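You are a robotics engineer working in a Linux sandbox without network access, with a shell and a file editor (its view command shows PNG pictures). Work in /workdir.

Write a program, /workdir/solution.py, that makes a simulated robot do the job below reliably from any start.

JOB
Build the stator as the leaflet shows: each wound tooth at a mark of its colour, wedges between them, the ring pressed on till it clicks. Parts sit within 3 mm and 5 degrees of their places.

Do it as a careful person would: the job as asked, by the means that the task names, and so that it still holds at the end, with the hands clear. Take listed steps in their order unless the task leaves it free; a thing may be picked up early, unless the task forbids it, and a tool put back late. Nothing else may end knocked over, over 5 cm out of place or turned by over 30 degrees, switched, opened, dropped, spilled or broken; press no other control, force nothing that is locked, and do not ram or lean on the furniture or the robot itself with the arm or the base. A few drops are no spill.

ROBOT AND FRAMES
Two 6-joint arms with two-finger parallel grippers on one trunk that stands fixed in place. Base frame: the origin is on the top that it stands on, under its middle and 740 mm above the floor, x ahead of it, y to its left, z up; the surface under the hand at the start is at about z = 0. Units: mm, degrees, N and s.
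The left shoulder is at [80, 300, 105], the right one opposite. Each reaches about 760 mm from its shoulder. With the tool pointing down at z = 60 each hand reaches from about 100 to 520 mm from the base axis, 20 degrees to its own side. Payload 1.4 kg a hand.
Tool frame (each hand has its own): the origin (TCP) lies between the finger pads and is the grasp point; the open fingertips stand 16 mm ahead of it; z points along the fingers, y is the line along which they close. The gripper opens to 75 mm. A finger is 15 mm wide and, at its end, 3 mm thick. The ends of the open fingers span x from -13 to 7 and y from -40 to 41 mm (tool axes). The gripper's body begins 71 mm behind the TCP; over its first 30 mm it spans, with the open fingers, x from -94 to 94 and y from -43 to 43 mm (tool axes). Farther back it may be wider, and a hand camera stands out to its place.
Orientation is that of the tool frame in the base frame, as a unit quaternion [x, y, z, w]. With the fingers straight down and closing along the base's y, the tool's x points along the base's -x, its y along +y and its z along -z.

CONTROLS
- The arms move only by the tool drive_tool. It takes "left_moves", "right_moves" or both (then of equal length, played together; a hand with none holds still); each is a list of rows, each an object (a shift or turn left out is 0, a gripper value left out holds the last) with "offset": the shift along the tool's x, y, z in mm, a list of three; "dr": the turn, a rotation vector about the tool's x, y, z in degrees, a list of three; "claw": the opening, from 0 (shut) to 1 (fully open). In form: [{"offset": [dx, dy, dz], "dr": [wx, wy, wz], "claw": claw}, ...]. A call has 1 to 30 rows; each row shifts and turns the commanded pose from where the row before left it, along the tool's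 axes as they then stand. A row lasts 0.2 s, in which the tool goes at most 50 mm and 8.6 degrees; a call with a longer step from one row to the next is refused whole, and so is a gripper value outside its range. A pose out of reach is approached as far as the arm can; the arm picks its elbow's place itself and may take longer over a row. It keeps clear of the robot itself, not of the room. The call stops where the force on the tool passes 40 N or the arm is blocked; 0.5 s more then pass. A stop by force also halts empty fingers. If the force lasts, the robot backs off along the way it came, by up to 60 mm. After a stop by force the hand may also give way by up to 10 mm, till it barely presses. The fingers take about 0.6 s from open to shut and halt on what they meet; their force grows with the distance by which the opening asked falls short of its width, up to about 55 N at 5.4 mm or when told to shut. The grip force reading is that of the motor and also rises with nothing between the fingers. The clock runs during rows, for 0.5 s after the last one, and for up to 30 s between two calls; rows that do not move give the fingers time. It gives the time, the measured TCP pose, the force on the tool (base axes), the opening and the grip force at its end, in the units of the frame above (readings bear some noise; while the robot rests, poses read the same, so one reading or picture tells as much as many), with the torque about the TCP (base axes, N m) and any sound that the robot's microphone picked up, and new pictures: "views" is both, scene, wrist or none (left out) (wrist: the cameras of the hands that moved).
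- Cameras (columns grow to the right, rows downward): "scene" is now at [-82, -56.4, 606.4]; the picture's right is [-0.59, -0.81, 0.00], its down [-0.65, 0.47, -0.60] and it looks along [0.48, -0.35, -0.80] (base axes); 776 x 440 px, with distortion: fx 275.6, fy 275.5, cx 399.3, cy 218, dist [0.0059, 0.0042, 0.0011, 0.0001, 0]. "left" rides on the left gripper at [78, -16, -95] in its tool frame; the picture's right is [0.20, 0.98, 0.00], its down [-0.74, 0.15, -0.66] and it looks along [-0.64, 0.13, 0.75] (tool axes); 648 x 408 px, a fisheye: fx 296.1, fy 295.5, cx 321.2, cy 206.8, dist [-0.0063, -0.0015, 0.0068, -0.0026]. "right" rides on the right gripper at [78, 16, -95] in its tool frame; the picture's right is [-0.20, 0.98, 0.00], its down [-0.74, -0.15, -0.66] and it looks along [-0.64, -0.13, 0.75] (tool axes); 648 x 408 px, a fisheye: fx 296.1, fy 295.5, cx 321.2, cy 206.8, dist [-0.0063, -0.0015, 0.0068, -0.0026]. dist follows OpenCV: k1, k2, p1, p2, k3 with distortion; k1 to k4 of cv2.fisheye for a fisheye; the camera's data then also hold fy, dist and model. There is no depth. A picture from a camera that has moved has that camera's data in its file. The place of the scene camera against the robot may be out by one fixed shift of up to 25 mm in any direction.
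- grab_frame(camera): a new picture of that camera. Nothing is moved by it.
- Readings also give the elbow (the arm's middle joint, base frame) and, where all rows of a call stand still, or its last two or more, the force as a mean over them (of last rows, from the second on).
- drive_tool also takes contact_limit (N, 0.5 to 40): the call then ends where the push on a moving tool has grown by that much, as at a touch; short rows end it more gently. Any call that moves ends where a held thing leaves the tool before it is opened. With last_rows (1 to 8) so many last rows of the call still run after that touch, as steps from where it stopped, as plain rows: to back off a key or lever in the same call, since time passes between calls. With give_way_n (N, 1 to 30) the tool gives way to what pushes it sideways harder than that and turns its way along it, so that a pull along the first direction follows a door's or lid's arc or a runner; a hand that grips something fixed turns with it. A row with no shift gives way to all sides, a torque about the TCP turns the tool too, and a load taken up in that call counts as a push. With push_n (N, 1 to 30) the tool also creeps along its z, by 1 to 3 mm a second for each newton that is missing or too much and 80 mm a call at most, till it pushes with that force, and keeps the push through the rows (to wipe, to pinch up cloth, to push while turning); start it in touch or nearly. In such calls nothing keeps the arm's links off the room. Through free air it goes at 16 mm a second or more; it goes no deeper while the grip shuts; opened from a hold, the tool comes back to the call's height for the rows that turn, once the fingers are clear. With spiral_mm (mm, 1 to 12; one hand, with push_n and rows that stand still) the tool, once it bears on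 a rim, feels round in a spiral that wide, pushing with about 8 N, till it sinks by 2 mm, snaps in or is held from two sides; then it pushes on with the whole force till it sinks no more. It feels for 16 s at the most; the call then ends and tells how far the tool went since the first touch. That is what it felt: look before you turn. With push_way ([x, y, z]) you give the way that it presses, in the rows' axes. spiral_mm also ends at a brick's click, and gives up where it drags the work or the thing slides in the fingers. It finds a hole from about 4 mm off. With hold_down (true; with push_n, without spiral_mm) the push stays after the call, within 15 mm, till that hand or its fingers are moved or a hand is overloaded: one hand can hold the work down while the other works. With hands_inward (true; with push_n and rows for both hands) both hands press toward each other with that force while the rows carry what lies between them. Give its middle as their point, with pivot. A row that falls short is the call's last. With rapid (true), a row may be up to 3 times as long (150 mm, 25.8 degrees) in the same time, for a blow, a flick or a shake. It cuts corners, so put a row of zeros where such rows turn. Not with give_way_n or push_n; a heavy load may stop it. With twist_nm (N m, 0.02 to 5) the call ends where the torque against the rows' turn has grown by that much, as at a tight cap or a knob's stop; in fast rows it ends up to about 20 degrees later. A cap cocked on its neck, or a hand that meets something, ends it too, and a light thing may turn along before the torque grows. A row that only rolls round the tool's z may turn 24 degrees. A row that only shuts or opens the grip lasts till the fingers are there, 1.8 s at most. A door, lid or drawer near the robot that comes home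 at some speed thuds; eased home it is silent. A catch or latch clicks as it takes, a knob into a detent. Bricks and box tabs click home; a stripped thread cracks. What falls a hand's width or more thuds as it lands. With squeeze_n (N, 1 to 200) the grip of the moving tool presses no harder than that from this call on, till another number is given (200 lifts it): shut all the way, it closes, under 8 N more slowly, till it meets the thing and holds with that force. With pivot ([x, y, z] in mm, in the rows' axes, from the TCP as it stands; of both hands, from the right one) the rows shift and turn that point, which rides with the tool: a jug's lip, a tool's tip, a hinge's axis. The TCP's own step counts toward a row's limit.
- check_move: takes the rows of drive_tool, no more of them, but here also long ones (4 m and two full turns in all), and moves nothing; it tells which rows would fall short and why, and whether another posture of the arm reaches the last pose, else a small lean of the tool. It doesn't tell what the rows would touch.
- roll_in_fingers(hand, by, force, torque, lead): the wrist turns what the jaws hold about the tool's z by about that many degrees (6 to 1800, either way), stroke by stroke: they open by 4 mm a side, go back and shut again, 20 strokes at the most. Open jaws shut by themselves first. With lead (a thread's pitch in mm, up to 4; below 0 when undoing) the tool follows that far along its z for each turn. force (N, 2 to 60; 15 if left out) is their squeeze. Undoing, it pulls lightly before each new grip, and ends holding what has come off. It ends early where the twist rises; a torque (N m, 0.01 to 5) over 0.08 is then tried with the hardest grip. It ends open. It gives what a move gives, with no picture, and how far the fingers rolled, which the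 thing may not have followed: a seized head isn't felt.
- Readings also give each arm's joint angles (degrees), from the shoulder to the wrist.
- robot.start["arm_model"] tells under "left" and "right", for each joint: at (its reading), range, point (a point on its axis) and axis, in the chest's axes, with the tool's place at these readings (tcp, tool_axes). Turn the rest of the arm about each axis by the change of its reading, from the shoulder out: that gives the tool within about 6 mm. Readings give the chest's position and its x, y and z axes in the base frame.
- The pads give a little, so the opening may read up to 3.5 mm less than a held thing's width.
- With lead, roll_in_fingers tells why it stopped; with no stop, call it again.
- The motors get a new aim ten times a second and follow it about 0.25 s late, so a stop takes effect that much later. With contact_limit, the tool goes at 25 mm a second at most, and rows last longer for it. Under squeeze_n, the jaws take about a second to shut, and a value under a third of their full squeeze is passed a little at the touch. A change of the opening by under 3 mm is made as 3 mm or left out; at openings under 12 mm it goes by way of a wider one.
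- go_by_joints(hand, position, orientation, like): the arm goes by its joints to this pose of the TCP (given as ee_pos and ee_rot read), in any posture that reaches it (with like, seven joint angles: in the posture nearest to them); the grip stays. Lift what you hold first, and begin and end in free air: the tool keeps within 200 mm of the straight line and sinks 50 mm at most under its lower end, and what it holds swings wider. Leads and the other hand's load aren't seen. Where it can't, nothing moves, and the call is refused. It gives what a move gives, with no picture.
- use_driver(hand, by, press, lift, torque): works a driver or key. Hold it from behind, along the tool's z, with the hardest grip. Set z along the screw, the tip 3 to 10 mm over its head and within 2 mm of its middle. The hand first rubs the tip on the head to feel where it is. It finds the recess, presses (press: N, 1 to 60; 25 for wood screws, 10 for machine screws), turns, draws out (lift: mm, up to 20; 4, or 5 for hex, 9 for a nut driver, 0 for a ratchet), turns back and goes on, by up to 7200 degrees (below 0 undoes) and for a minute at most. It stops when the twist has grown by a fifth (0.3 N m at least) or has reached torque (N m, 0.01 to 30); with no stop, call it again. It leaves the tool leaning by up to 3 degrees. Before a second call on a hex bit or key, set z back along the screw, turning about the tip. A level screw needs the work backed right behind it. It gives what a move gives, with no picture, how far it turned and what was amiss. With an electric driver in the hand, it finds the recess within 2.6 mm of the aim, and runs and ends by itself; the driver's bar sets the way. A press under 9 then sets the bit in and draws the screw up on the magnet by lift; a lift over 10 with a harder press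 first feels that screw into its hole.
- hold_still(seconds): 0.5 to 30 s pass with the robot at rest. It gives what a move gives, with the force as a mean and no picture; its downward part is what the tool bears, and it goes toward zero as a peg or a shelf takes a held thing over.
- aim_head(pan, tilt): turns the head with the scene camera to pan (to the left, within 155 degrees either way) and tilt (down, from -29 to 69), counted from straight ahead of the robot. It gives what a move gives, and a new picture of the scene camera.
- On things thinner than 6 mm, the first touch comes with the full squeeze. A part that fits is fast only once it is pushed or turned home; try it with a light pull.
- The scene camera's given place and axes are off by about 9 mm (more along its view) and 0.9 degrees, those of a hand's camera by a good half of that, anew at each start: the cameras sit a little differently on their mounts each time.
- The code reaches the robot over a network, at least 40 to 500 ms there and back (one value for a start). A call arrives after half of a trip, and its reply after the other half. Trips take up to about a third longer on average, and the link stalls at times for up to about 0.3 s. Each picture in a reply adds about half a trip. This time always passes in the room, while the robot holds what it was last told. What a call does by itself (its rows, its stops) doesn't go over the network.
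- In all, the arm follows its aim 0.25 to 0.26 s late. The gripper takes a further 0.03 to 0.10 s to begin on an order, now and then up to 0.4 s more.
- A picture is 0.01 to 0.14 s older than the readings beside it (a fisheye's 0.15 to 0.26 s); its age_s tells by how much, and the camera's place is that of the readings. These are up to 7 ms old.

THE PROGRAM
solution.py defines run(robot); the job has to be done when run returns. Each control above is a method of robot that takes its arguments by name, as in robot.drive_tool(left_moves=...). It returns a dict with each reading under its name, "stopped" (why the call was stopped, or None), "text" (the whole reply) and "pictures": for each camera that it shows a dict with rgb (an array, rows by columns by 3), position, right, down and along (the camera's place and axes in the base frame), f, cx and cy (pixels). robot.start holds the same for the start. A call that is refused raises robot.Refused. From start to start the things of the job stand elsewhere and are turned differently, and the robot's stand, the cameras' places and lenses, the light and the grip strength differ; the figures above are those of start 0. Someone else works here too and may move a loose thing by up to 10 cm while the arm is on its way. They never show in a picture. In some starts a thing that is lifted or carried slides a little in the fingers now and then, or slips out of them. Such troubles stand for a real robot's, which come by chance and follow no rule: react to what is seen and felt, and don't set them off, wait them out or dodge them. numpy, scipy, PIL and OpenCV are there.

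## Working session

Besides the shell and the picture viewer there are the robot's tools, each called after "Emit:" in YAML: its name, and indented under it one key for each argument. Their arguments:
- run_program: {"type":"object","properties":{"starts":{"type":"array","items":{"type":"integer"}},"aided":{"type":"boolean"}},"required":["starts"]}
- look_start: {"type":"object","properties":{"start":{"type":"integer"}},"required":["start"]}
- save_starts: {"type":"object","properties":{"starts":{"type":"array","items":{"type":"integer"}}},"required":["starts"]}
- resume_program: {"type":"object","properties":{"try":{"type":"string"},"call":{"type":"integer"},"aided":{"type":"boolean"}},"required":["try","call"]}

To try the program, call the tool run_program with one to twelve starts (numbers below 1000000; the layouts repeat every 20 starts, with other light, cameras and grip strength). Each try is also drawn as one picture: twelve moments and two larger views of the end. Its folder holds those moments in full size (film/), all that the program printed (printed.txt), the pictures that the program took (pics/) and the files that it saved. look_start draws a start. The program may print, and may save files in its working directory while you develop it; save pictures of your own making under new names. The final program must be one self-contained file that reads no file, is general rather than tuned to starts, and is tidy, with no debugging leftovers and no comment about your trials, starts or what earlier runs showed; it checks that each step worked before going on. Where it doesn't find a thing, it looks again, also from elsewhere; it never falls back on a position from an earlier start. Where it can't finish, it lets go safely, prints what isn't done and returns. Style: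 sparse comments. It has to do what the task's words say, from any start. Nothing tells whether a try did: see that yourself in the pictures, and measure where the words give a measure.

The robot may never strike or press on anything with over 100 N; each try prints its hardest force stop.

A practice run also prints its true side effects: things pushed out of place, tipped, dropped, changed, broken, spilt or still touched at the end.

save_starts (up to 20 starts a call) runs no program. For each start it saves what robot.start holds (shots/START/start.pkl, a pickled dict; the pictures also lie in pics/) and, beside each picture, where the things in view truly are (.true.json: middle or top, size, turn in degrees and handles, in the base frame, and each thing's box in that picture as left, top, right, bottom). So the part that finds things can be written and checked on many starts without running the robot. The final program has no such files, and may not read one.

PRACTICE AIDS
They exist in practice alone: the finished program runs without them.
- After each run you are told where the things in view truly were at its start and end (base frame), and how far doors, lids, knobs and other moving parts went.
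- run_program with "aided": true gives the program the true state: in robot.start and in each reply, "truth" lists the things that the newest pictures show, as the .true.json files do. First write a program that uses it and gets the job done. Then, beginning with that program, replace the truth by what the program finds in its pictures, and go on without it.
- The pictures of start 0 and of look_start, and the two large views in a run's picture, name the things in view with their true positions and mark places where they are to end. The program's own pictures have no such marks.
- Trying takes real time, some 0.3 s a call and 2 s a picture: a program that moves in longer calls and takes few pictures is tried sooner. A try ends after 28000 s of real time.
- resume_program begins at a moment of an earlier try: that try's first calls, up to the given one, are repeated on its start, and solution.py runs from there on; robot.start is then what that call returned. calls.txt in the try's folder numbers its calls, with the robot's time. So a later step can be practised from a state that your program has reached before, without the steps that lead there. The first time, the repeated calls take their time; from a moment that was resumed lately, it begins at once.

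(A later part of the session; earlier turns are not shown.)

```bash
cd /workdir; cat src/g_job.py
```

```text
# ---------------------------------------------------------------- the job

PATIENCE = 16  # tries without progress
SLIPS = [shift(x, 0, z + 10) @ turn('y', angle) @ shift(z=-10)  # how a part may have moved between the pads
         for x, z, angle in itertools.product((0, -5, 5), (0, -5, 5, 11), (0, -7, 7, -14, 14, -23, 23, -34, 34))]
ASTRAY = [shift(x, 0, z + 10) @ turn('y', angle) @ shift(z=-10)  # how a part may stand off its place
          for x, z, angle in itertools.product((0, -8, 8), range(0, 57, 7), (0, -8, 8, -18, 18, -30))]


def empty(seats):
    return [seat for seat in seats if not seat.filled]


class Job:
    def __init__(self, robot):
        self.robot, self.arms = robot, [Arm(robot, 'left'), Arm(robot, 'right')]
        self.frame, self.prepared = None, False
        self.mat = self.free = None
        self.rack = self.heading = self.leaflet = None
        self.votes = 0  # the evidence that the thick edges in the rack point along its heading
        self.loose, self.pockets = [], list(POCKETS)
        self.setbacks, self.mishaps, self.unreviewed = [], [], []
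        self.presses = itertools.count()
        self.steps = [[Seat(kind, slot) for slot in SLOTS[first::3]] for first, kind in enumerate(TEETH)]
        self.steps.append([Seat(WEDGES, turn('z', 20 + 40 * k) @ shift(57.2, 0, 8)) for k in range(9)])
        self.steps.append([Seat(RINGS, shift(z=55.5))])

    # ------------------------------------------------------------ what is where

    @property
    def housing(self):
        return self.frame.housing()

    @property
    def clicked(self):
        return self.steps[-1][0].filled and any('snap' in arm.heard for arm in self.arms)

    def stator(self, housing=None, skip=None):
        housing = self.housing if housing is None else housing
        return [(seat.kind.shape, housing @ seat.pose) for step in self.steps for seat in step
                if seat.filled and seat is not skip]

    def fixed(self):
        return [(HOUSING, self.housing)] + self.stator()

    def bodies(self, skip=None):
        aids = [(shape, M) for shape, M in ((RACK, self.rack), (LEAFLET, self.leaflet)) if M is not None]
        return self.fixed() + aids + [(part.kind.shape, part.pose) for part in self.loose if part is not skip]

    def place_rack(self, M):
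        if M is not None:
            self.loose += [Part(WEDGES, None, pocket) for pocket in self.pockets]
            self.move_rack(M if self.heading is None or M[:3, 0] @ self.heading > 0 else M @ turn('z', 180))

    def move_rack(self, M):
        self.rack, self.heading = M, M[:3, 0]
        for part in self.loose:
            if part.pocket is not None:
                part.pose = M @ part.pocket @ turn('z', 180 * (self.votes < 0))

    def forget(self):
        """Forgets where the loose parts are, but for those in the rack."""
        self.loose = [part for part in self.loose if part.pocket is not None]

    def add(self, part):
        self.loose = [other for other in self.loose if other.pocket is not None or not part.overlaps(other)] + [part]

    def strike(self, part):
        self.loose.remove(part)
        self.pockets = [pocket for pocket in self.pockets if pocket is not part.pocket]

    def scene(self):
        picture = self.robot.grab_frame(camera='scene')['pictures']['scene']
        return View(picture, camera_pose(picture))

    def prepare(self):
        for arm in self.arms:
            learnt = arm.learn_mount()
            arm.park()
            if not (learnt or arm.learn_mount()):
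                raise Trouble(f'the {arm.hand} hand does not see its fingers')
        for pan in (0, 40, -40, None):
            fit = find_housing(self.scene())
            if fit.score > 0.3:
                break
            if pan is None:
                raise Trouble('the housing is not in sight')
            self.robot.aim_head(pan=pan, tilt=55)
        self.frame = Frame(self.arms, fit.pose)
        for arm in sorted(self.arms, key=lambda arm: np.linalg.norm(arm.base - fit.pose[:3, 3])):
            self.acquaint(self.use(arm))
        self.prepared = True

    def viewpoint(self, arm, point, roll=0, distance=130):
        """A pose from which the hand's camera sees a point."""
        point = np.array(point, float)
        for back in range(distance, 500, 30):
            M = shift(*point) @ turn('z', bearing(point - arm.base) + roll) @ DOWN @ shift(z=-back)
            M = arm.leaning(M, 60, point)
            if M is not None and M[2, 3] > CLEAR + 35 and not crowding(arm, M):
                return M
        raise Trouble('a place is out of sight')

    def acquaint(self, arm):
        """Learns an arm's joint offsets from how it sees the housing."""
        seen = 0
        for roll in (-70, 0, 70):
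            arm.travel(self.viewpoint(arm, apply(self.housing, (0, 0, 40)), roll, 150), 75)
            view = arm.look()
            fit = find_housing(view, self.stator())
            if fit.score > 0.4:
                self.frame.learn(arm, view, fit)
                seen += 1
        if not seen:
            raise Trouble(f'the {arm.hand} hand does not see the housing')

    def use(self, arm):
        for other in self.arms:
            if other is not arm:
                other.park()
        return arm

    def nearest(self, point):
        return min(self.arms, key=lambda arm: np.linalg.norm(arm.base - point))

    def parts(self, kind):
        return [part for part in self.loose if part.kind is kind]

    def failures(self, part):
        """The picks that came to nothing at a part's place; None stands for a try that did not get that far."""
        return [pick for spot, pick in self.setbacks if np.linalg.norm(part.middle - spot) < 25]

    def missing(self):
        """The kinds of which fewer parts are known than are needed."""
        return [step[0].kind for step in self.steps if len(empty(step)) > len(self.parts(step[0].kind))]

    def notice(self, view, kinds, region):
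        """Takes over the loose parts that a picture shows in a region of the ground."""
        region, others = region & self.mat & ~disc(self.housing[:2, 3], 95), self.fixed()
        if WEDGES in kinds and self.rack is None and self.pockets:
            self.place_rack(find_rack(view, self.pockets, region, others))
        if self.rack is not None:
            others += [(RACK, self.rack)] + [(WEDGE, part.pose) for part in self.loose if part.pocket is not None]
        sought = [kind for kind in kinds if kind is not WEDGES or WEDGES in self.missing()]
        for part in find_loose(view, sought, region, others):
            self.add(part)

    def survey(self, kind):
        """Finds the loose parts anew, at least one of the given kind."""
        for arm in self.arms:
            arm.park()
        view = self.scene()
        fit = find_housing(view, self.stator())
        if fit.score > 0.25:
            view.camera = shift(*self.housing[:3, 3] - fit.pose[:3, 3]) @ view.camera
        self.mat, self.free = find_mat(view), view.overhead(GROUND, 0, view.maps[MAT]) > 0.3
        self.leaflet = self.arms[0].leaflet = self.arms[1].leaflet = find_leaflet(view, self.mat)
        self.forget()
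        self.notice(view, self.missing(), self.mat)
        note('survey', self, view)
        self.search(kind)

    def search(self, kind):
        """Looks with the hands' cameras, first where things went wrong and then all over the mat."""
        def wanted():
            return all(len(self.failures(part)) > 2 for part in self.parts(kind))

        def scan(arm):
            view = arm.look()
            self.notice(view, self.missing(), disc(view.camera[:2, 3], 450))
            note('search', self, view)

        rack = [self.rack[:3, 3]] if kind is WEDGES and self.rack is not None else []
        for roll, spot in itertools.product((-60, 60), rack + self.mishaps[:-4:-1]):
            with contextlib.suppress(Trouble):
                if wanted():
                    arm = self.use(self.nearest(spot))
                    arm.travel(self.viewpoint(arm, spot, roll, 160), 75)
                    scan(arm)
        hint = np.mean([part.middle for part in self.loose if part.kind in TEETH] + [self.housing[:3, 3]], 0)
        lookouts = [(arm.base + apply(turn('z', yaw + roll / 4.5), (300, 0, 0)), arm, np.r_[yaw, LOOKOUT, roll])
                    for arm in self.arms for yaw in (-55, -18, 18, 55) for roll in (-90, 90)]
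        for spot, arm, q in sorted(lookouts, key=lambda each: np.linalg.norm(each[0] - hint)):
            if wanted() and self.mat[disc(spot, 120)].any():
                self.use(arm).withdraw(q)
                scan(arm)

    def inspect(self, arm, part):
        """Brings the poses of a part and of its neighbours up to date from the hand's camera."""
        view, spot = arm.look(), part.middle
        if part.pocket is not None:
            return self.inspect_rack(view, part)
        worth, M = locate(view, part.kind, spot, 35, self.bodies(part))
        note('inspect', view, part, worth, M)
        self.loose.remove(part)
        self.notice(view, {part.kind, *[step[0].kind for step in self.steps[:3] if empty(step)]}, disc(spot, 140))
        if worth < max(part.kind.least, 0.25 if M is None or abs(M[2, 2]) > 0.9 else 0.15):
            others = [other for other in self.parts(part.kind) if other.pocket is None]
            found = min(others, key=lambda other: np.linalg.norm(other.middle - spot), default=None)
            if found is None or np.linalg.norm(found.middle - spot) > 140:
                raise Trouble(f'the {part.kind.name} is not where it was')
            M = found.pose
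        self.update(view, part, M)

    def update(self, view, part, M):
        """Gives a part a new pose, with a tooth's cap at the end that the pictures speak for."""
        agreement, part.pose = M[:3, 2] @ part.pose[:3, 2], M
        self.add(part)
        if part.kind.capped:
            evidence = cap_evidence(view, part.kind, M, self.bodies(part)) + part.trust * agreement
            note('cap', view, part, M, evidence, self)
            part.pose, part.trust = M @ part.kind.twins[int(evidence < 0)], min(abs(evidence), 100)

    def see_end(self, arm, part):
        """Looks at a tooth from beyond one of its ends, where the cap or the bare winding shows."""
        axis, found = part.pose[:3, 2], []
        for side, roll in itertools.product((120, -120), range(-90, 91, 45)):
            with contextlib.suppress(Trouble):
                M = self.viewpoint(arm, part.middle + side * axis * (1, 1, 0), roll, 110)
                camera = M @ arm.mount
                found.append((np.abs([axis, camera[:3, 2]] @ unit(part.middle - camera[:3, 3])).sum(), M))
        if found:
            arm.travel(max(found, key=lambda each: each[0])[1], 75)
            view, guesses = arm.look(), [part.pose @ twin for twin in part.kind.twins]
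            self.update(view, part, match(view, part.kind.shape, guesses, 20, self.bodies(part))[0][1])

    def inspect_rack(self, view, part):
        shapes, others = [rack_shape(self.pockets, yaw) for yaw in (0, 180)], self.fixed()
        guess = match(view, shapes[0], [self.rack @ turn('z', yaw) for yaw in (0, -6, 6)], 40, others)[0][1]
        fits = [Fit([(view, shape)], guess, (10, 10, 4, 1, 1, 5), others) for shape in shapes]
        if max(fit.score for fit in fits) < 0.35:
            self.rack, self.loose = None, []
            raise Trouble('the rack is not where it was')
        self.votes += fits[0].score - fits[1].score
        self.move_rack(fits[int(self.votes < 0)].pose)
        fit = Fit([(view, WEDGE)], part.pose, (2, 2, 1, 1, 1, 3), self.bodies(part), (5, 3, 2))
        note('rack', view, part, fit, fits, shapes[int(self.votes < 0)], self)
        if fit.score < 0.4:
            self.strike(part)
            raise Trouble('a wedge is not in its pocket')
        part.pose = fit.pose

    # ------------------------------------------------------------ choosing

    def direct(self, part, seats):
        """For each seat, the cost of bringing the part there, or else onto its foot, with one plain pick."""
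        costs = np.full(len(seats), 40.0)
        for pick, (k, seat) in itertools.product(picks(self.arms, part, self.bodies(part), True), enumerate(seats)):
            if pick.cost < costs[k] and part.kind.standable(pick.hold):
                onward = placing(pick.arm, part.kind, pick.hold, self.housing @ seat.pose)[0] if pick.final else RELAY
                costs[k] = min(costs[k], pick.cost + pick.arm.parked + onward)
        return costs

    def choose(self, seats):
        """The next part and its seat, such that the other parts find seats too."""
        parts = self.parts(seats[0].kind)
        if not parts:
            raise Trouble(f'no {seats[0].kind.name} in sight')
        costs = np.array([self.direct(part, seats) + 25 * len(self.failures(part)) for part in parts])
        i, j = min(zip(*linear_sum_assignment(costs)), key=lambda pair: costs[pair])
        return parts[i], seats[j]

    def spots(self, part):
        """Free places on the mat to put a part down, those between the arms first."""
        gap = cv2.distanceTransform(np.uint8(cv2.medianBlur(np.uint8(self.free), 5)), cv2.DIST_L2, 5) * CELL
        circles = [(post, 130) for post in POSTS]
        for shape, M in self.bodies(part):
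            circles += ([(apply(M, (40, y, 0)), 130) for y in range(-200, 201, 100)] if shape is LEAFLET
                        else [(apply(M, shape.middle), 0.8 * shape.radius)])
        for middle, radius in circles:
            gap = np.minimum(gap, np.linalg.norm(GROUND - middle[:2], axis=2) - radius)
        reach = np.array([np.linalg.norm(GROUND - arm.base[:2], axis=2) for arm in self.arms])
        merit = np.minimum(gap, 90) - np.maximum(reach.max(0) - 420, 0) / 10 + 100
        merit *= (gap > 0.8 * part.kind.shape.radius + 10) & (reach.min(0) < 430) & (GROUND[..., 0] > 100)
        return list(itertools.islice(peaks(merit, 1, 60), 14))

    def stands(self, part, arm, hold):
        """Poses on the mat in which the arm can leave a part, upright if the hold allows, each with its cost."""
        kind, obstacles, posts = part.kind, self.bodies(part), [POLE, arm.base[:2] * (1, -1)]
        lying = [rest @ twin for rest, twin in itertools.product(kind.rests, kind.twins) if abs(rest[2, 2]) < 0.9]
        rests, flattest = (kind.equals[:2], -0.4) if kind.standable(hold) else (lying, -0.7)
        for spot, rest, yaw in itertools.product(self.spots(part), rests, range(0, 360, 30)):
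            there = shift(*spot) @ turn('z', yaw) @ rest
            tool = there @ inv(hold)
            q = arm.solve(tool) if tool[2, 2] < flattest else None
            if q is None or crowding(arm, tool) or distance_matrix(bulk(arm.hand, q)[5:, :2], posts).min() < 130:
                continue
            points = apply(tool, hand_points(55))
            if points[:, 2].min() > -1 and room(points, obstacles) > 8 and arm_clear(arm, q, obstacles):
< truncated lines 292-536 >
...ind.crown)[2] - seat.kind.crown[2]
            if height < 2.5:
                return housing, error
            self.push_down(arm, housing @ seat.pose @ error, seat.kind.crown, height)
        raise Trouble(f'the {seat.kind.name} does not go home')

    def push_down(self, arm, M, crown, height):
        spot = shift(*apply(M, crown)) @ turn('z', bearing(M[:, 0]))
        ways = fingering(arm, [spot @ turn('z', yaw) for yaw in range(0, 360, 45)])
        if not ways:
            raise Trouble('a part is out of reach')
        tool = ways[0][1]
        arm.grip(0)
        arm.slide(shift(z=max(0, spot[2, 3] + 12 - arm.lowest(arm.pose)[2])) @ arm.pose, pivot=TIP)
        arm.slide(shift(z=20) @ tool, pivot=TIP)
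        arm.slide(shift(z=5) @ tool, 10, TIP)
        arm.settle(shift(z=5) @ tool, TIP, 1.5)
        home = arm.joints(shift(z=-height) @ tool)
        for force in (0, 10, 0):
            press([arm], [home], force)
            note('pushed', height, (apply(tool, TIP) - apply(arm.pose, TIP)), arm.reply[arm.hand + '_ft_force'])
        arm.rise()
        arm.grip(50)

    def find_ring(self, arm):
        """The housing's pose as the arm sees it, and the ring's pose on it."""
        view, seat = arm.look(), self.steps[-1][0]
        housing = self.fit_housing(view)
        place = housing.pose if housing.score > 0.4 else self.housing
        others = [(HOUSING, place)] + self.stator(place, seat)
        ring = Fit([(view, RING)], place @ seat.pose, (4, 4, 3, 2, 2, 0.1), others)
        note('ring', view, housing, ring, seat, self)
        return place, ring.pose if ring.score > 0.3 else None

    def press_ring(self):
        """Presses with both hands at opposite points, since one alone only tips the ring."""
        self.review()
        for arm in self.arms:
            arm.park()
        ring, postures = self.housing @ self.steps[-1][0].pose, []
        choices = stances(self.arms, ring, self.stator(skip=self.steps[-1][0]))
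        if not choices:
            raise Trouble('the ring is out of reach')
        for arm, tool in zip(self.arms, choices[next(self.presses) % len(choices)]):
            arm.travel(arm.pose_at(arm.joints(shift(z=32) @ tool, apply(tool, TIP) + (0, 0, 32))), 40)
            place, seen = self.find_ring(arm)
            seen = place @ self.steps[-1][0].pose if seen is None else seen
            tool = shift(*apply(seen @ inv(ring) @ tool, TIP) - apply(tool, TIP)) @ tool
            arm.grip(0)
            arm.slide(shift(z=6) @ tool, 10, TIP)
            arm.settle(shift(z=5) @ tool, TIP, 1.5)
            postures.append(arm.joints(tool))
            note('stance', arm.hand, tilt(arm.pose @ DOWN), arm.q, apply(inv(seen) @ arm.pose, TIP))
        for force in (1, 4, 8, 12, 16, 20):
            reply = press(self.arms, postures, force)
            note('press', force, *[np.r_[apply(arm.pose, TIP) - apply(arm.pose_at(q), TIP), reply[arm.hand + '_ft_force']] for arm, q in zip(self.arms, postures)], reply.get('heard'))
            if self.clicked or reply['stopped']:
                break
        if not reply['stopped']:
            press(self.arms, postures, 0)
        for arm in self.arms:
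            arm.rise()
        for arm in self.arms[::-1]:
            arm.park()

    def put_down(self, arm, seats=()):
        """Leaves the held part on the mat, best where it can be taken for one of the seats."""
        part = arm.held
        for _, there in self.stopovers(part, arm, arm.hold, seats):
            tool = there @ inv(arm.hold)
            above = arm.leaning(shift(z=40) @ tool)
            if above is not None and arm.possible(arm.route(above) + [arm.joints(tool)]):
                break
        else:
            raise Trouble(f'there is no room to put the {part.kind.name} down')
        note('stand', there[:2, 3], tilt(there), tilt(tool @ DOWN))
        arm.travel(above)
        self.measure(arm, arm.look())
        tool = there @ inv(arm.hold)
        arm.slide(shift(z=max(-6, 2 - apply(tool, PALM)[:, 2].min())) @ tool, 6)
        part.pose, part.pocket = there, None
        self.loose.append(part)
        self.release(arm, 16)

    def let_go(self, arm):
        """Leaves what a hand holds on the mat."""
        try:
            arm.rise()
            self.put_down(arm)
        except Trouble:
            note('trouble', 'cannot put down', self)
            for spot in self.spots(arm.held) if arm.held else ():
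                middle = apply(arm.pose @ arm.hold, arm.held.kind.shape.middle)
                tool = shift(*spot - middle[:2], 5 - arm.lowest(arm.pose)[2]) @ arm.pose
                if arm.solve(tool) is not None and arm.move(arm.route(tool)):
                    break
        finally:
            if arm.held:
                self.release(arm, 16)

    def shove(self, part):
        """Pushes a part that cannot be gripped into the open, with the shut fingers."""
        arm, start, _ = self.sweep(part, self.arms)
        self.use(arm).travel(arm.pose_at(arm.climb(start)[-1]), 60)
        self.inspect(arm, part)
        arm, start, end = self.sweep(part, [arm])
        arm.travel(arm.pose_at(arm.climb(start)[-1]), 0)
        arm.slide(shift(z=30) @ start, 15, TIP)
        arm.settle(shift(z=30) @ start, TIP, 2)
        arm.slide(start, 8, TIP)
        note('shove', start[:3, 3], end[:3, 3], apply(arm.pose, TIP) - apply(start, TIP), arm.reply[arm.hand + '_ft_force'])
        arm.slide(end, 8, TIP)
        note('shove', apply(arm.pose, TIP) - apply(end, TIP), arm.reply[arm.hand + '_ft_force'])
        arm.slide(shift(*(start - end)[:3, 3] / 5) @ end, 8, TIP)
        arm.rise()
        self.forget()

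    def sweep(self, part, arms):
        """An arm, and the poses between which its fingertips push a part clear."""
        obstacles, corners, found = self.bodies(part) + FEET, apply(part.pose, part.kind.shape.corners), []
        least = min(0, room(corners, obstacles))  # the part itself shows how far the obstacles are misplaced
        for heading, arm in itertools.product(range(0, 360, 30), arms):
            frame = shift(*part.middle[:2], min(part.heights[0] + 14, part.middle[2])) @ turn('z', heading)
            way = frame[:3, 0] * 70
            spot = (part.middle + way)[:2]
            merit = (sum(room(corners + way * share, obstacles, 40) for share in (0.2, 0.5, 0.8)) + min(spot[0], 120)
                     + min(distance_matrix([spot], POSTS).min(), 200) - max(np.linalg.norm(spot - arm.base[:2]), 400)) / 3
            behind = frame @ shift(apply(inv(frame), corners)[:, 0].min() - 14)
            frames = [behind @ turn('x', side) @ turn('y', lean) @ turn('z', yaw)
                      for side in (0, 22, -22, 40, -40) for lean in (0, -20) for yaw in (90, -90)]
            for cost, tool in fingering(arm, frames):
                points = apply(tool, hand_points(0))
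                gap = min(room(points + way * share, obstacles) for share in (0, 0.5, 1))
                if gap > least + 3 and room(points, [(part.kind.shape, part.pose)]) > 3:
                    found.append((cost / 2 + crowding(arm, tool) - min(gap, 8) - merit, arm, tool, shift(*way) @ tool))
        for _, arm, start, end in sorted(found, key=lambda each: each[0]):
            path = [arm.solve(start), arm.solve(end)]
            if (all(q is not None and arm_clear(arm, q, self.bodies(part)) for q in path)
                    and self.use(arm).possible(arm.route(start) + path + arm.climb(end))):
                return arm, start, end
        raise Trouble(f'the {part.kind.name} is out of reach')

    def advance(self):
        """Moves one part on: into its seat, or to where it can be taken better."""
        seats = next(filter(None, map(empty, self.steps)))
        if seats[0].kind is RINGS:
            self.review()
        if not self.parts(seats[0].kind):
            self.survey(seats[0].kind)
        part, seat = self.choose(seats)
        hemmed = len(self.failures(part)) % 3 == 2 and part.pocket is None and part.kind is not RINGS
        self.setbacks.append((part.middle, None))
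        if hemmed:
            return self.shove(part)
        arm, seat = self.take(part, seat, seats)
        self.setbacks.pop()
        return self.put_down(arm, seats) if seat is None else self.insert(arm, seat)

    def persist(self, action, progress, goal):
        """Repeats an action until the progress reaches the goal, starting afresh after any trouble."""
        best, idle, reason = progress(), 0, 'there is no progress'
        while progress() < goal:
            if idle == PATIENCE:
                raise Trouble(reason)
            try:
                action()
            except Trouble as trouble:
                note('trouble', trouble, self)
                reason = str(trouble)
                self.mishaps += [arm.pose[:3, 3] * (1, 1, 0) for arm in self.arms if not arm.parked]
                for arm in self.arms:
                    if arm.held:
                        with contextlib.suppress(Trouble):
                            self.let_go(arm)
                self.forget()
            best, idle = max(best, progress()), 0 if progress() > best else idle + 1

    def build(self):
        self.persist(self.prepare, lambda: self.prepared, True)
        seats = list(itertools.chain(*self.steps))
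        self.persist(self.advance, lambda: sum(seat.filled for seat in seats), len(seats))
        self.persist(self.press_ring, lambda: self.clicked, True)

    def undone(self):
        wanting = [f'{len(empty(step))} x {step[0].kind.name} to set' for step in self.steps if empty(step)]
        return ', '.join(wanting + ['the ring to press home'])


class Entry:
    """Brings a held part into its seat. Heights are those of the part's nose."""

    def __init__(self, job, arm, seat, housing):
        self.job, self.arm, self.seat, self.kind, self.housing = job, arm, seat, seat.kind, housing
        self.top, self.bottom = arm.clear - 4 + self.kind.nose[2], apply(seat.pose, self.kind.nose)[2]
        self.aside = 0  # how far to the side it aims

    def sight(self):
        before, self.housing = self.arm.hold, self.job.sight(self.arm)
        if placing(self.arm, self.kind, self.arm.hold, self.housing @ self.seat.pose)[0] == np.inf:
            raise Trouble(f'the {self.kind.name} lies wrongly in the fingers')
        if twist(before, self.arm.hold) > 60:
            self.arm.travel(self.aim(self.top))
            self.housing = self.job.sight(self.arm)

    def aim(self, height, outward=0.0):
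        goal = self.housing @ self.seat.pose @ shift(outward, self.aside, height - self.bottom)
        return self.arm.pose_at(self.arm.joints(goal @ inv(self.arm.hold), apply(goal, self.kind.nose)))

    def slide(self, height, outward, speed):
        self.arm.slide(self.aim(height, outward), speed, apply(self.arm.hold, self.kind.nose))

    def settle(self, height, outward, within, up=3.0):
        return self.arm.settle(self.aim(height, outward), apply(self.arm.hold, self.kind.nose), within, up)

    def nose(self):
        """How far the nose is out from its place, how far aside, and how deep in the mouth."""
        x, y, z = apply(inv(self.housing @ self.seat.pose) @ self.arm.pose @ self.arm.hold, self.kind.nose) - self.kind.nose
        note('down', self)
        return x, y, self.kind.mouth - self.bottom - z

    def depth(self):
        return self.nose()[2]

    def deepest(self):
        """How low the nose can go before the fingers meet the stator."""
        fingers = apply(inv(self.arm.hold), finger_points(self.arm.span))[:, 2].min()
        return max(self.kind.mouth + 2 + self.kind.nose[2] - fingers, self.bottom)

    def engaged(self):
        """Whether the dovetail is so deep in its slot that the tooth may be let go."""
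        outward, aside, depth = self.nose()
        return depth > 9 and abs(outward) < 5 and abs(aside) < 9

    def feel(self):
        self.arm.drive(still(3), push_n=8, spiral_mm=4, push_way=(-self.arm.pose[2, :3]).tolist())
        self.arm.lag = np.zeros(6)

    def tooth(self):
        self.settle(100, -1.5, 1.5, 5)
        self.slide(RIM + 8, 0.5, 15)
        if not self.settle(RIM + 7, 0.5, 1.5):
            return False
        self.sight()
        self.settle(RIM + 7, 0, 0.8, 4)
        self.slide(self.deepest(), 0, 6)
        if not self.engaged() and self.depth() > 0:
            self.feel()
        return self.engaged()

    def wedge(self):
        """The thin edge is lowered outside the teeth and slid in between them, which parts them."""
        outside = 22
        self.slide(84, outside, 15)
        self.settle(83, outside, 1.5)
        self.sight()
        self.settle(83, outside, 1.2, 4)
        self.slide(66.5, outside, 8)
        if not self.settle(66.5, outside, 3, 1.5):
            return False
        for height, speed in ((66.5, 6), (54, 6), (36, 10), (0, 10)):
            self.slide(max(height, self.deepest()), 0, speed)
            outward, aside, depth = self.nose()
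            if self.arm.bears() or np.hypot(outward, aside) > 7:
                return depth > 30
        return depth > 15

    def recentre(self, outward):
        """Takes a standing wedge by its top and moves it to the middle of its slot."""
        arm, home = self.arm, self.housing @ self.seat.pose
        frame, arm.span, _, _ = WEDGES.grips[0]
        arm.hold = min((inv(frame @ turn('z', flip) @ DOWN @ PAD) for flip in (0, 180)),
                       key=lambda hold: abs(inverse(arm.hand, home @ inv(hold))[5]))
        low = self.deepest()
        arm.travel(self.aim(low + 18, outward), arm.span + 12)
        self.settle(low + 14, outward, 1.5)
        self.slide(low, outward, 6)
        self.settle(low - 0.5, outward, 2, 1.2)
        miss = apply(inv(home) @ arm.pose, TIP) - apply(inv(home) @ self.aim(low, outward), TIP)
        note('regrip', miss)
        if (np.abs(miss) > (5, 4, 3)).any():
            return arm.rise()
        arm.grip(0, 15)
        if abs(arm.width - arm.span) < 4:
            arm.grip(0)
            x, _, z = (inv(home) @ arm.pose @ arm.hold)[:3, 3] + (-0.8 * outward, 0, self.bottom)
            self.slide(z + 3, x, 6)
            self.settle(z + 2, x, 0.7, 1.5)
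        note('regrip', arm.width, self.depth())
        self.job.release(arm, max(9, arm.span + 7 - arm.width))

    def ring(self):
        self.slide(90, 0, 15)
        self.settle(88, 0, 1.0)
        self.sight()
        self.slide(71, 0, 10)
        self.sight()
        if not self.settle(69, 0, 0.8):
            return False
        self.slide(56, 0, 6)
        if self.depth() < 2:
            self.feel()
        return self.depth() > 2


def run(robot):
    job = Job(robot)
    try:
        job.build()
    except Trouble as trouble:
        print(f'Not done: {job.undone()}; {trouble}.')
    note('end', job)
    for arm in job.arms:
        try:
            arm.park()
        except Trouble as trouble:
            print(f'Not done: {trouble}.')
```

```bash
cd /workdir; ls runs/060_start1005/pics/*.png | tail -60 | xargs -n1 basename | tr '\n' ' '; echo; grep -n grab_frame runs/060_start1005/calls.txt | tail -60 | awk '{print $1,$2}' | tr '\n' ';'
```

```text
427_right.png 430_right.png 441_right.png 454_right.png 456_right.png 465_right.png 469_right.png 480_right.png 489_right.png 491_right.png 500_right.png 508_right.png 519_right.png 521_right.png 529_right.png 533_right.png 543_right.png 564_right.png 577_right.png 593_right.png 596_right.png 603_right.png 606_right.png 616_right.png 618_right.png 625_right.png 627_right.png 640_right.png 642_right.png 644_right.png 646_right.png 648_right.png 650_right.png 652_right.png 654_right.png 656_right.png 657_right.png 660_right.png 662_right.png 664_right.png 666_right.png 668_right.png 670_right.png 686_right.png 688_right.png 690_right.png 697_right.png 699_right.png 701_right.png 703_right.png 705_right.png 707_right.png 709_right.png 712_right.png 714_right.png 715_right.png 717_right.png 719_right.png 722_left.png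 729_right.png 
384:384 560.8;387:387 563.5;398:398 576.1;410:410 588.8;412:412 592.8;421:421 603.9;425:425 607.4;435:435 619.1;444:444 628.4;446:446 633.3;454:454 643.0;462:462 650.5;473:473 662.3;475:475 668.0;482:482 677.5;486:486 680.8;496:496 691.8;516:516 716.8;529:529 730.9;545:545 747.9;547:547 751.2;554:554 761.0;557:557 763.4;567:567 775.1;569:569 779.1;576:576 787.5;578:578 789.3;590:590 802.1;592:592 806.5;594:594 811.7;596:596 815.8;598:598 818.9;600:600 821.0;602:602 824.4;604:604 829.6;606:606 832.1;607:607 832.9;609:609 836.0;611:611 838.1;613:613 841.5;615:615 847.7;617:617 850.3;619:619 853.2;635:635 874.1;637:637 876.5;639:639 879.0;645:645 887.4;647:647 892.6;649:649 900.8;651:651 905.8;653:653 910.6;655:655 915.7;657:657 920.6;659:659 928.7;661:661 934.3;662:662 937.9;664:664 942.9;666:666 949.4;669:669 961.4;676:676 973.6;
```

```bash
cd /workdir; sed -n 288,540p src/g_job.py
```

```text
            if q is None or crowding(arm, tool) or distance_matrix(bulk(arm.hand, q)[5:, :2], posts).min() < 130:
                continue
            points = apply(tool, hand_points(55))
            if points[:, 2].min() > -1 and room(points, obstacles) > 8 and arm_clear(arm, q, obstacles):
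                yield strain(q), there

    def stopovers(self, part, arm, hold, seats):
        """The stands, ranked by how well the part can be taken from there for one of the seats."""
        found = []
        for cost, there in itertools.islice(self.stands(part, arm, hold), 60):
            found.append((cost + (self.direct(Part(part.kind, there), seats).min() if seats else 0), there))
            if sum(each[0] < 5 for each in found) > 3:
                break
        return sorted(found, key=lambda each: each[0])

    def plan(self, part, seat, seats, last):
        """A pick, like the last one if that will do, and the seat it leads to; None if it leads to the table."""
        rounds = [(self.arms, margin) for margin in (14, 7, 0)]
        for arms, margin in rounds if last is None else [([last.arm], 14), *rounds]:
            found = self.cheapest(part, seat, seats, last, arms, margin)
            if found:
                return found
        raise Trouble(f'no way to bring a {part.kind.name} to its place')

    def cheapest(self, part, seat, seats, last, arms, margin):
        relay, failed = RELAY * (2 if part.kind is WEDGES else 1), self.failures(part)
        queue = [(pick.cost + 12 * sum(pick.like(other, 25) for other in failed)
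                  + (pick.arm.parked if last is None else 15 * (not pick.like(last)) + 10 * (pick.arm is not last.arm)),
                  k, pick, None, None) for k, pick in enumerate(picks(arms, part, self.bodies(part)))]
        heapq.heapify(queue)
        while queue:
            total, k, pick, cost, goal = heapq.heappop(queue)
            if cost is None:
                costs = [placing(pick.arm, part.kind, pick.hold, self.housing @ each.pose)[0] + 8 * (each is not seat)
                         if pick.final else np.inf for each in seats]
                detour = relay * (1 if part.kind.standable(pick.hold) else 2 + abs(pick.hold[2, 2]))
                heapq.heappush(queue, (total + min(*costs, detour), k, pick, min(costs), seats[np.argmin(costs)]))
            elif self.feasible(part, pick, min(4, margin) if pick.like(last) else margin):
                stands = self.stopovers(part, pick.arm, pick.hold, seats) if cost > relay else []
                if stands and stands[0][0] + relay < cost:
                    return pick, None
                if cost < np.inf:
                    return pick, goal
        return None

    def feasible(self, part, pick, margin):
        """Whether the arm reaches all the way and keeps a margin from the robot's own body."""
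        arm = pick.arm
        away = np.r_[min((pick.tool[:2, 3] - spot for spot in POSTS), key=np.linalg.norm), 0]
        cramped = np.linalg.norm(away) < 150 and part.pocket is None
        try:
            ready = self.ready(pick)
            pick.way_out = way_out(pick, part, unit(away) * cramped, self.bodies(part))
            path = arm.line(ready, pick.tool) + pick.way_out
            arm.route(ready)
        except Trouble:
            return False
        if not all(arm_clear(arm, q, self.bodies(part)) for q in path):
            return False
        if distance_matrix([ready[:2, 3], pick.tool[:2, 3]], POSTS).min() > 250:
            return True
        self.use(arm)
        nearer = [inverse(arm.hand, shift(*-unit(away) * margin) @ arm.pose_at(q)) for q in path]
        return arm.possible(arm.route(ready) + path + list(np.clip(nearer, LOWEST, HIGHEST - 2)))

    # ------------------------------------------------------------ handling

    @staticmethod
    def ready(pick):
        back = (CLEAR - 5 - apply(pick.tool, (0, 0, 16))[2]) / -pick.tool[2, 2]
        return pick.arm.pose_at(pick.arm.joints(pick.tool @ shift(z=-back), apply(pick.tool, (0, 0, 16 - back))))

    def approach(self, part, pick):
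        """Sets the open fingers round a part."""
        arm, tool, (ground, top) = pick.arm, pick.tool, part.heights
        over = tool @ shift(z=tool[2, 3] - top - 24)
        over = arm.pose_at(arm.joints(over, apply(over, TIP)))
        arm.slide(over, opening=pick.opening)
        low = top - part.middle[2] < 28
        if low:  # it was last seen from far above
            view, shape, others = arm.look(), part.kind.shape, self.bodies(part)
            share, guess = match(view, shape, [part.pose], 15, others)[0]
            fit = Fit([(view, shape)], guess, resting(part.kind, guess), others, (12, 8, 5, 3, 2))
            note('closer', view, part, fit, share)
            if share < 0.1 and fit.score < 0.3:
                raise Trouble(f'the {part.kind.name} is no longer there')
            if fit.score > 0.4:
                miss = shift(*(apply(fit.pose @ inv(part.pose) @ tool, TIP) - apply(tool, TIP))[:2])
                over, tool = miss @ over, miss @ tool
        arm.settle(over, TIP, 2.0, 5)
        if part.flat:  # its thin edge would slide under a fingertip that is off the ground
            arm.touch_down(tool, ground, 8)
            return
        if part.kind is RINGS:  # held too deep, a fingertip would rest on the housing
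            tool = shift(z=arm.touch_down(tool, 0, 15)) @ tool
        arm.slide(tool, 8 if low else 15)
        if not arm.settle(tool, (0, 0, 10), 2.0, 2.5) and arm.pose[2, 3] > tool[2, 3] + 4:
            raise Trouble(f'a finger has landed on the {part.kind.name}')

    def take(self, part, seat, seats):
        pick = None
        for looks in range(6):
            pick, goal = self.plan(part, seat, seats, pick)
            arm, ready = pick.arm, self.ready(pick)
            note('plan', part, pick, goal, self)
            if looks and np.linalg.norm(arm.pose[:3, 3] - ready[:3, 3]) < 8 + 4 * looks and twist(arm.pose, ready) < 12:
                break
            self.use(arm).travel(ready, pick.opening)
            self.inspect(arm, part)
            if part.kind.capped and part.trust < 60 and not looks:
                self.see_end(arm, part)
        else:
            raise Trouble(f'the {part.kind.name} cannot be made out')
        self.setbacks[-1] = part.middle, pick
        self.approach(part, pick)
        arm.grip(0)
        note('grip', arm, pick)
        if abs(arm.width - pick.width) > 5:
            arm.grip(pick.opening)
            raise Trouble(f'the {part.kind.name} was not gripped')
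        self.strike(part)
        arm.held, arm.hold, arm.span = part, pick.hold, arm.width
        arm.move(pick.way_out)
        arm.rise()
        return arm, goal

    def measure(self, arm, view):
        """Finds out how the part lies in the fingers."""
        kind, others = arm.held.kind, self.fixed()
        fit = Fit([(view, kind.shape)], arm.pose @ arm.hold, (3, 3, 4, 3, 3, 3), others)
        for hold in [arm.hold] + [arm.hold @ turn('z', 180)] * (kind is not RINGS):  # it may be back to front
            if fit.score < kind.crisp:
                fit = likeliest(view, kind.shape, fit, [arm.pose @ slip @ hold for slip in SLIPS], others, 1.15)
        note('held', view, arm, fit, self)
        if fit.score > 0.3:
            arm.hold = inv(arm.pose) @ fit.pose
        return fit.score > 0.3

    def fit_housing(self, view, *others):
        shape, others = HOUSING, [*self.stator(), *others]
        if self.steps[-1][0].filled:  # the ring hides the marks on the rim
            shape, others = WOUND, [(each, M) for each, M in others if each in (WEDGE, RING)]
        return Fit([(view, shape)], self.housing, (5, 5, 5, 0.7, 0.7, 0.7), others)

    def sight(self, arm):
        """Measures the held part and the housing in one picture; returns the housing's pose as the arm sees it."""
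        view = arm.look()
        if not self.measure(arm, view):
            raise Trouble(f'the {arm.held.kind.name} cannot be made out in the fingers')
        fit = self.fit_housing(view, (arm.held.kind.shape, arm.pose @ arm.hold))
        note('sight', view, arm, fit, self)
        return fit.pose if fit.score > 0.4 else self.housing

    def insert(self, arm, seat):
        arm.hold = placing(arm, seat.kind, arm.hold, self.housing @ seat.pose)[1]
        entry = Entry(self, arm, seat, self.housing)
        for each in self.arms:
            each.heard = ''
        arm.travel(entry.aim(entry.top))
        for entry.aside in (0, 0, 0, 1.2, -1.2, -2.4, 2.4):
            entry.sight()
            if {WEDGES: entry.wedge, RINGS: entry.ring}.get(seat.kind, entry.tooth)():
                break
            entry.slide(entry.top, entry.nose()[0], 15)
        else:
            raise Trouble(f'the {seat.kind.name} does not go in')
        self.release(arm, 6 if seat.kind is RINGS else 9)
        seat.filled = True
        if seat.kind is WEDGES:
            self.unreviewed.append(seat)
            self.centre(arm, seat)
        elif seat.kind is RINGS:  # the inner finger brushes the teeth
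            self.unreviewed = list(self.steps[3])
        else:
            self.confirm(arm, seat)

    def centre(self, arm, seat):
        """Sees that a wedge, which has play, stands in the middle of its slot."""
        for window in np.linspace(1.4, 2.6, 8):
            housing, error = self.confirm(arm, seat)
            outward = (apply(error, WEDGES.crown) - WEDGES.crown)[0]
            if abs(outward) < window:
                return
            if arm is self.handy(seat):
                Entry(self, arm, seat, housing).recentre(outward)
            else:
                arm = self.use(self.handy(seat))
                self.overlook(arm, seat)
        raise Trouble('a wedge does not stay in its place')

    def handy(self, seat):
        return self.nearest((self.housing @ seat.pose)[:3, 3])

    def review(self):
        """Goes over the wedges again, since each one that moves shifts the teeth that hold its neighbours."""
        while self.unreviewed:
            seat = min(self.unreviewed, key=lambda each: self.handy(each).parked)
            arm = self.use(self.handy(seat))
            self.overlook(arm, seat)
            _, error, _ = self.examine(arm, seat)
            if error is None or np.linalg.norm(apply(error, WEDGES.crown) - WEDGES.crown) > 1.8:
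                self.centre(arm, seat)
                neighbours = [each for each in self.steps[3] if each.filled and apart(each.pose, seat.pose) < 50]
                self.unreviewed += [each for each in neighbours if each not in self.unreviewed]
            self.unreviewed.remove(seat)

    def release(self, arm, wider):
        arm.held = None
        if arm.bears():
            arm.move([arm.q])
        arm.grip(arm.width + wider)
        arm.slide(arm.pose @ shift(z=-25), pivot=TIP)
        arm.rise()

    def examine(self, arm, seat):
        """The housing's pose as the arm sees it, the pose of a part against its seat, and whether that is sure."""
        view = arm.look()
        housing = self.fit_housing(view)
        if housing.score > 0.5:
            self.frame.learn(arm, view, housing)
        place = housing.pose if housing.score > 0.4 else self.housing
        others = [(HOUSING, place)] + self.stator(place, seat)
        shape, home = seat.kind.shape, place @ seat.pose
        spread, bias = ((4, 1.5, 0.3, 0.3, 0.3, 3), 1.4) if seat.kind is WEDGES else ((1.5, 1.5, 5, 1.5, 1.5, 3), 1.15)
        seated = Fit([(view, shape)], home, spread, others, (5, 3, 2))
        fit = likeliest(view, shape, seated, [home @ error for error in ASTRAY], others, bias)
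        note('confirm', view, housing, [seated, fit], fit, seat, self)
        if fit.score < 0.36:
            return place, None, False
        error, sharp = inv(home) @ fit.pose, fit is seated and np.linalg.inv(fit.information)[0, 0] < 0.3
        return place, error, sharp or seat.kind is not WEDGES or error[2, 3] > 8

    def overlook(self, arm, seat):
        """Brings the hand's camera close to a seat, from the side."""
        crown = apply(self.housing @ seat.pose, seat.kind.crown)
        broadside = (bearing(crown - self.housing[:3, 3]) - bearing(crown - arm.base)) % 180 - 90
        arm.travel(self.viewpoint(arm, crown, broadside, 50), 60)

    def confirm(self, arm, seat):
        """Sees that a part has gone home, and pushes it down if it has not."""
        for _ in range(4):
            housing, error, sure = self.examine(arm, seat)
            if not sure:
                self.overlook(arm, seat)
                housing, error, _ = self.examine(arm, seat)
            if error is None:
                seat.filled = False
                raise Trouble(f'the {seat.kind.name} is not in its place')
            height = apply(error, seat.kind.crown)[2] - seat.kind.crown[2]
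            if height < 2.5:
                return housing, error
            self.push_down(arm, housing @ seat.pose @ error, seat.kind.crown, height)
        raise Trouble(f'the {seat.kind.name} does not go home')
```

```bash
cd /workdir; sed -n 575,690p runs/060_start1005/calls.txt | awk '{printf "%s:%s:%s ", $1,$2,substr($4,1,2)}'; echo; cat dev/mo.py | head -30
```

```text
575:787.4:dr 576:787.5:gr 577:789.2:dr 578:789.3:gr 579:790.5:dr 580:792.0:dr 581:792.9:dr 582:793.7:dr 583:794.6:dr 584:796.3:dr 585:797.6:dr 586:798.7:dr 587:799.8:dr 588:800.8:dr 589:801.9:dr 590:802.1:gr 591:806.4:dr 592:806.5:gr 593:811.5:dr 594:811.7:gr 595:815.6:dr 596:815.8:gr 597:818.7:dr 598:818.9:gr 599:820.8:dr 600:821.0:gr 601:824.2:dr 602:824.4:gr 603:829.4:dr 604:829.6:gr 605:832.0:dr 606:832.1:gr 607:832.9:gr 608:835.8:dr 609:836.0:gr 610:837.9:dr 611:838.1:gr 612:841.4:dr 613:841.5:gr 614:847.4:dr 615:847.7:gr 616:850.1:dr 617:850.3:gr 618:853.0:dr 619:853.2:gr 620:854.6:dr 621:855.5:dr 622:856.4:dr 623:857.3:dr 624:858.3:dr 625:861.4:dr 626:863.2:dr 627:864.0:dr 628:865.2:dr 629:866.1:dr 630:867.1:dr 631:868.1:dr 632:870.1:dr 633:871.5:dr 634:873.9:dr 635:874.1:gr 636:876.3:dr 637:876.5:gr 638:878.8:dr 639:879.0:gr 640:881.1:dr 641:882.7:dr 642:883.8:dr 643:884.9:dr 644:887.2:dr 645:887.4:gr 646:892.4:dr 647:892.6:gr 648:900.6:dr 649:900.8:gr 650:905.6:dr 651:905.8:gr 652:910.4:dr 653:910.6:gr 654:915.5:dr 655:915.7:gr 656:920.4:dr 657:920.6:gr 658:928.5:dr 659:928.7:gr 660:934.2:dr 661:934.3:gr 662:937.9:gr 663:942.8:dr 664:942.9:gr 665:949.2:dr 666:949.4:gr 667:956.3:dr 668:961.2:dr 669:961.4:gr 670:966.1:dr 671:967.6:dr 672:968.4:dr 673:969.5:dr 674:970.4:dr 675:973.5:dr 676:973.6:gr 677:977.1:dr 678:978.7:dr 679:979.6:dr 680:981.5:dr 681:983.6:dr 682:985.5:dr 683:988.4:dr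 684:989.4:dr 685:990.6:dr 686:993.5:dr 687:997.6:dr 
import sys,cv2,numpy as np,glob
# mo.py OUT cols file[:x,y,w,h]...
out,cols=sys.argv[1],int(sys.argv[2]);L=[]
for a in sys.argv[3:]:
    f,_,c=a.partition(':');f=sorted(glob.glob(f))[0];im=cv2.imread(f)
    if c: x,y,w,h=map(int,c.split(','));im=im[y:y+h,x:x+w]
    W=1300//cols;im=cv2.resize(im,(W,int(im.shape[0]*W/im.shape[1])),interpolation=cv2.INTER_AREA);cv2.putText(im,f.split('/')[-1][:14],(4,14),0,.5,(255,255,255),1);L.append(im)
h=max(i.shape[0] for i in L);L=[np.pad(i,((0,h-i.shape[0]),(0,0),(0,0))) for i in L];L+=[L[0]*0]*(-len(L)%cols)
cv2.imwrite(out,np.vstack([np.hstack(L[k:k+cols]) for k in range(0,len(L),cols)]))
```

```bash
cd /workdir; P=runs/060_start1005/pics; python dev/mo.py /tmp/a.png 3 $P/{697,699,701,703,705,707,709,712,714,715,717,719}_right.png; python dev/mo.py /tmp/b.png 2 $P/722_left.png $P/729_right.png $P/719_right.png $P/717_right.png
```

```text
(no output)
```

View /tmp/a.png

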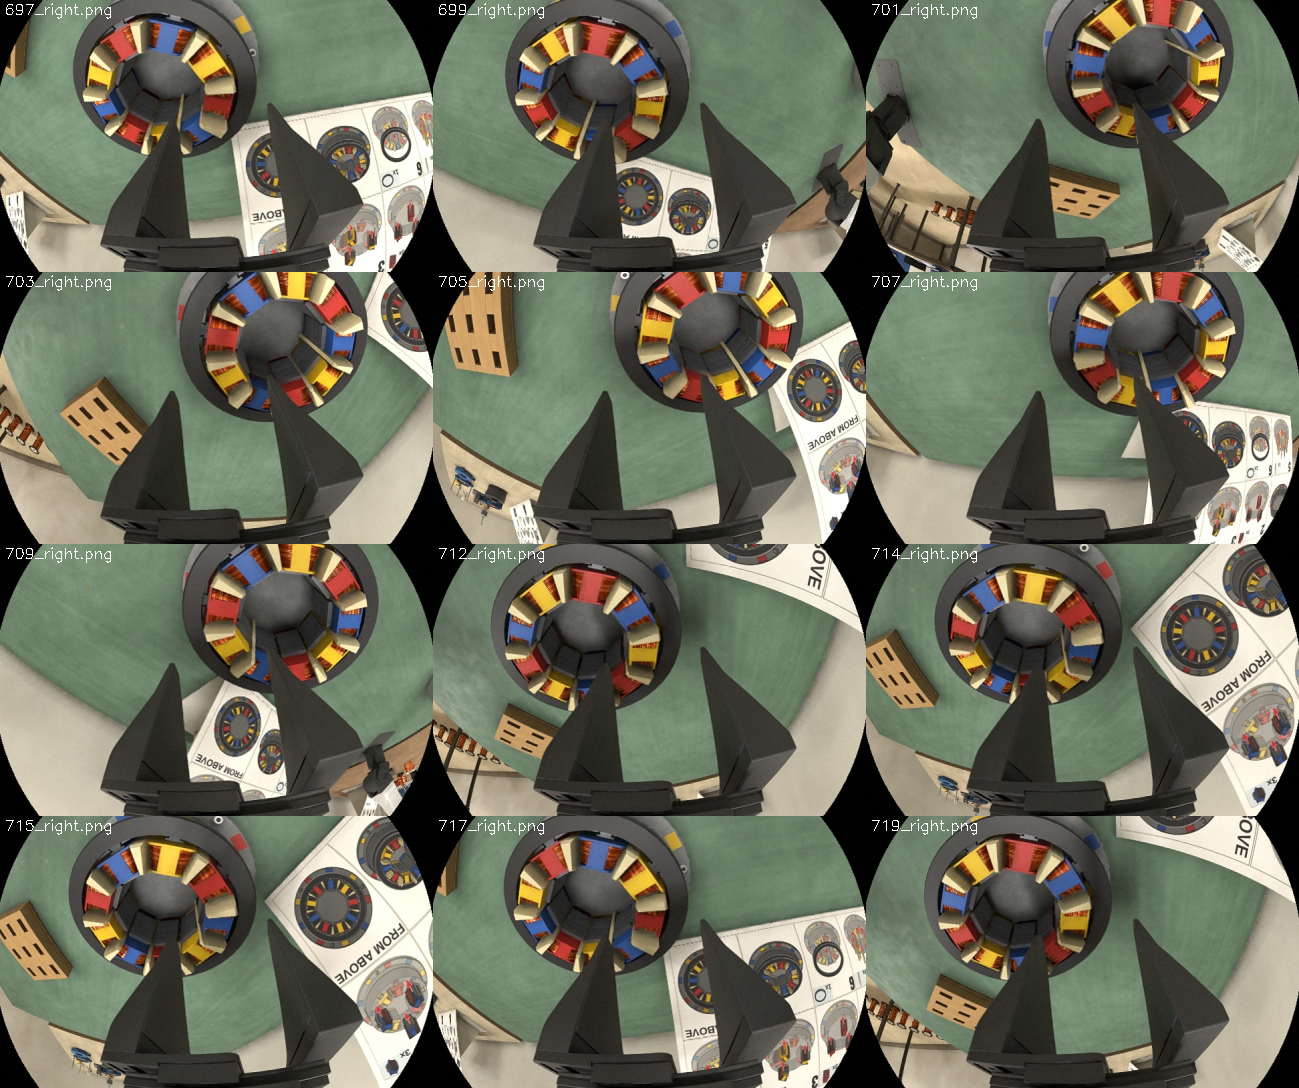

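View /tmp/b.png

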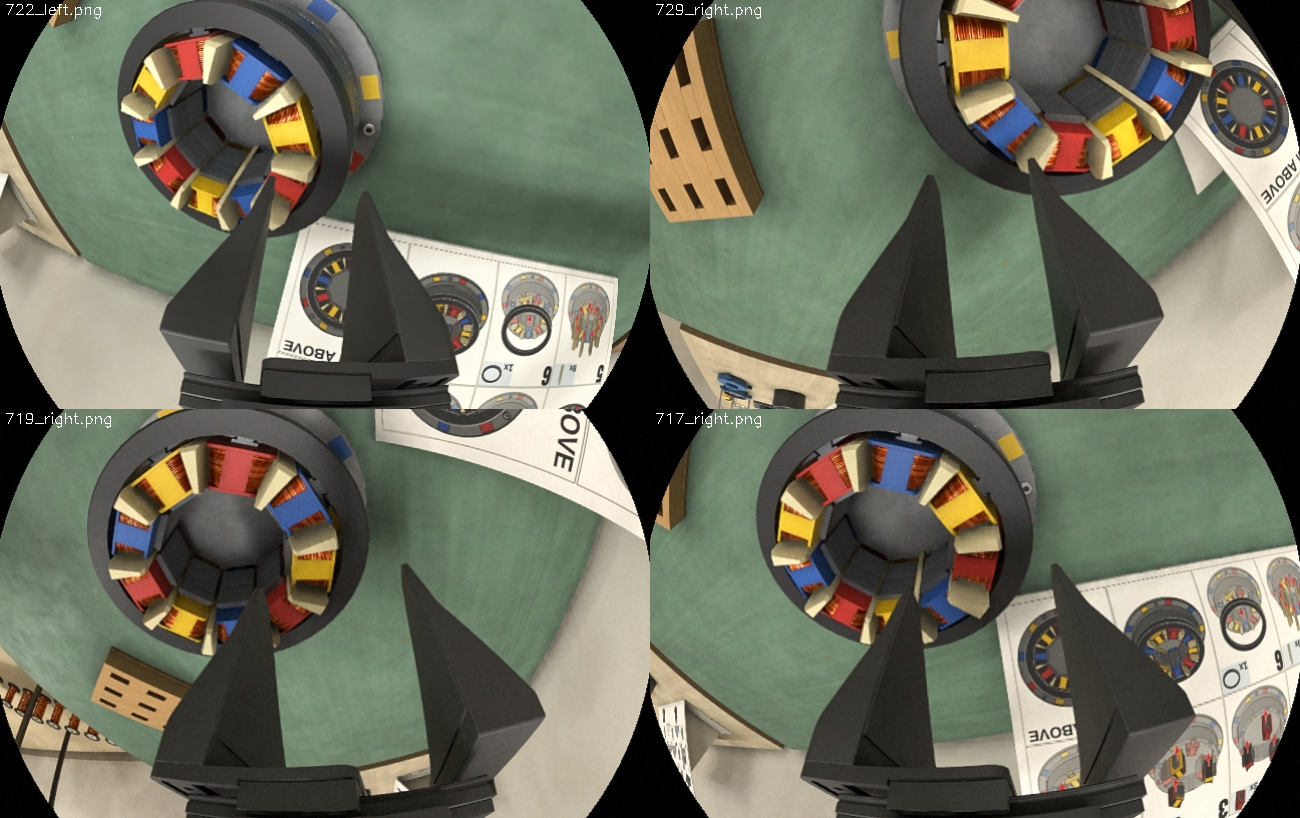

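```bash
cd /workdir; P=runs/060_start1005/pics; python dev/mo.py /tmp/a.png 4 $P/{519,521,529,533,543,564,577,593,596,603,606,616,618,625,627,640,642,644,646,648,650,652,654,656}_right.png
```

```text
(no output)
```

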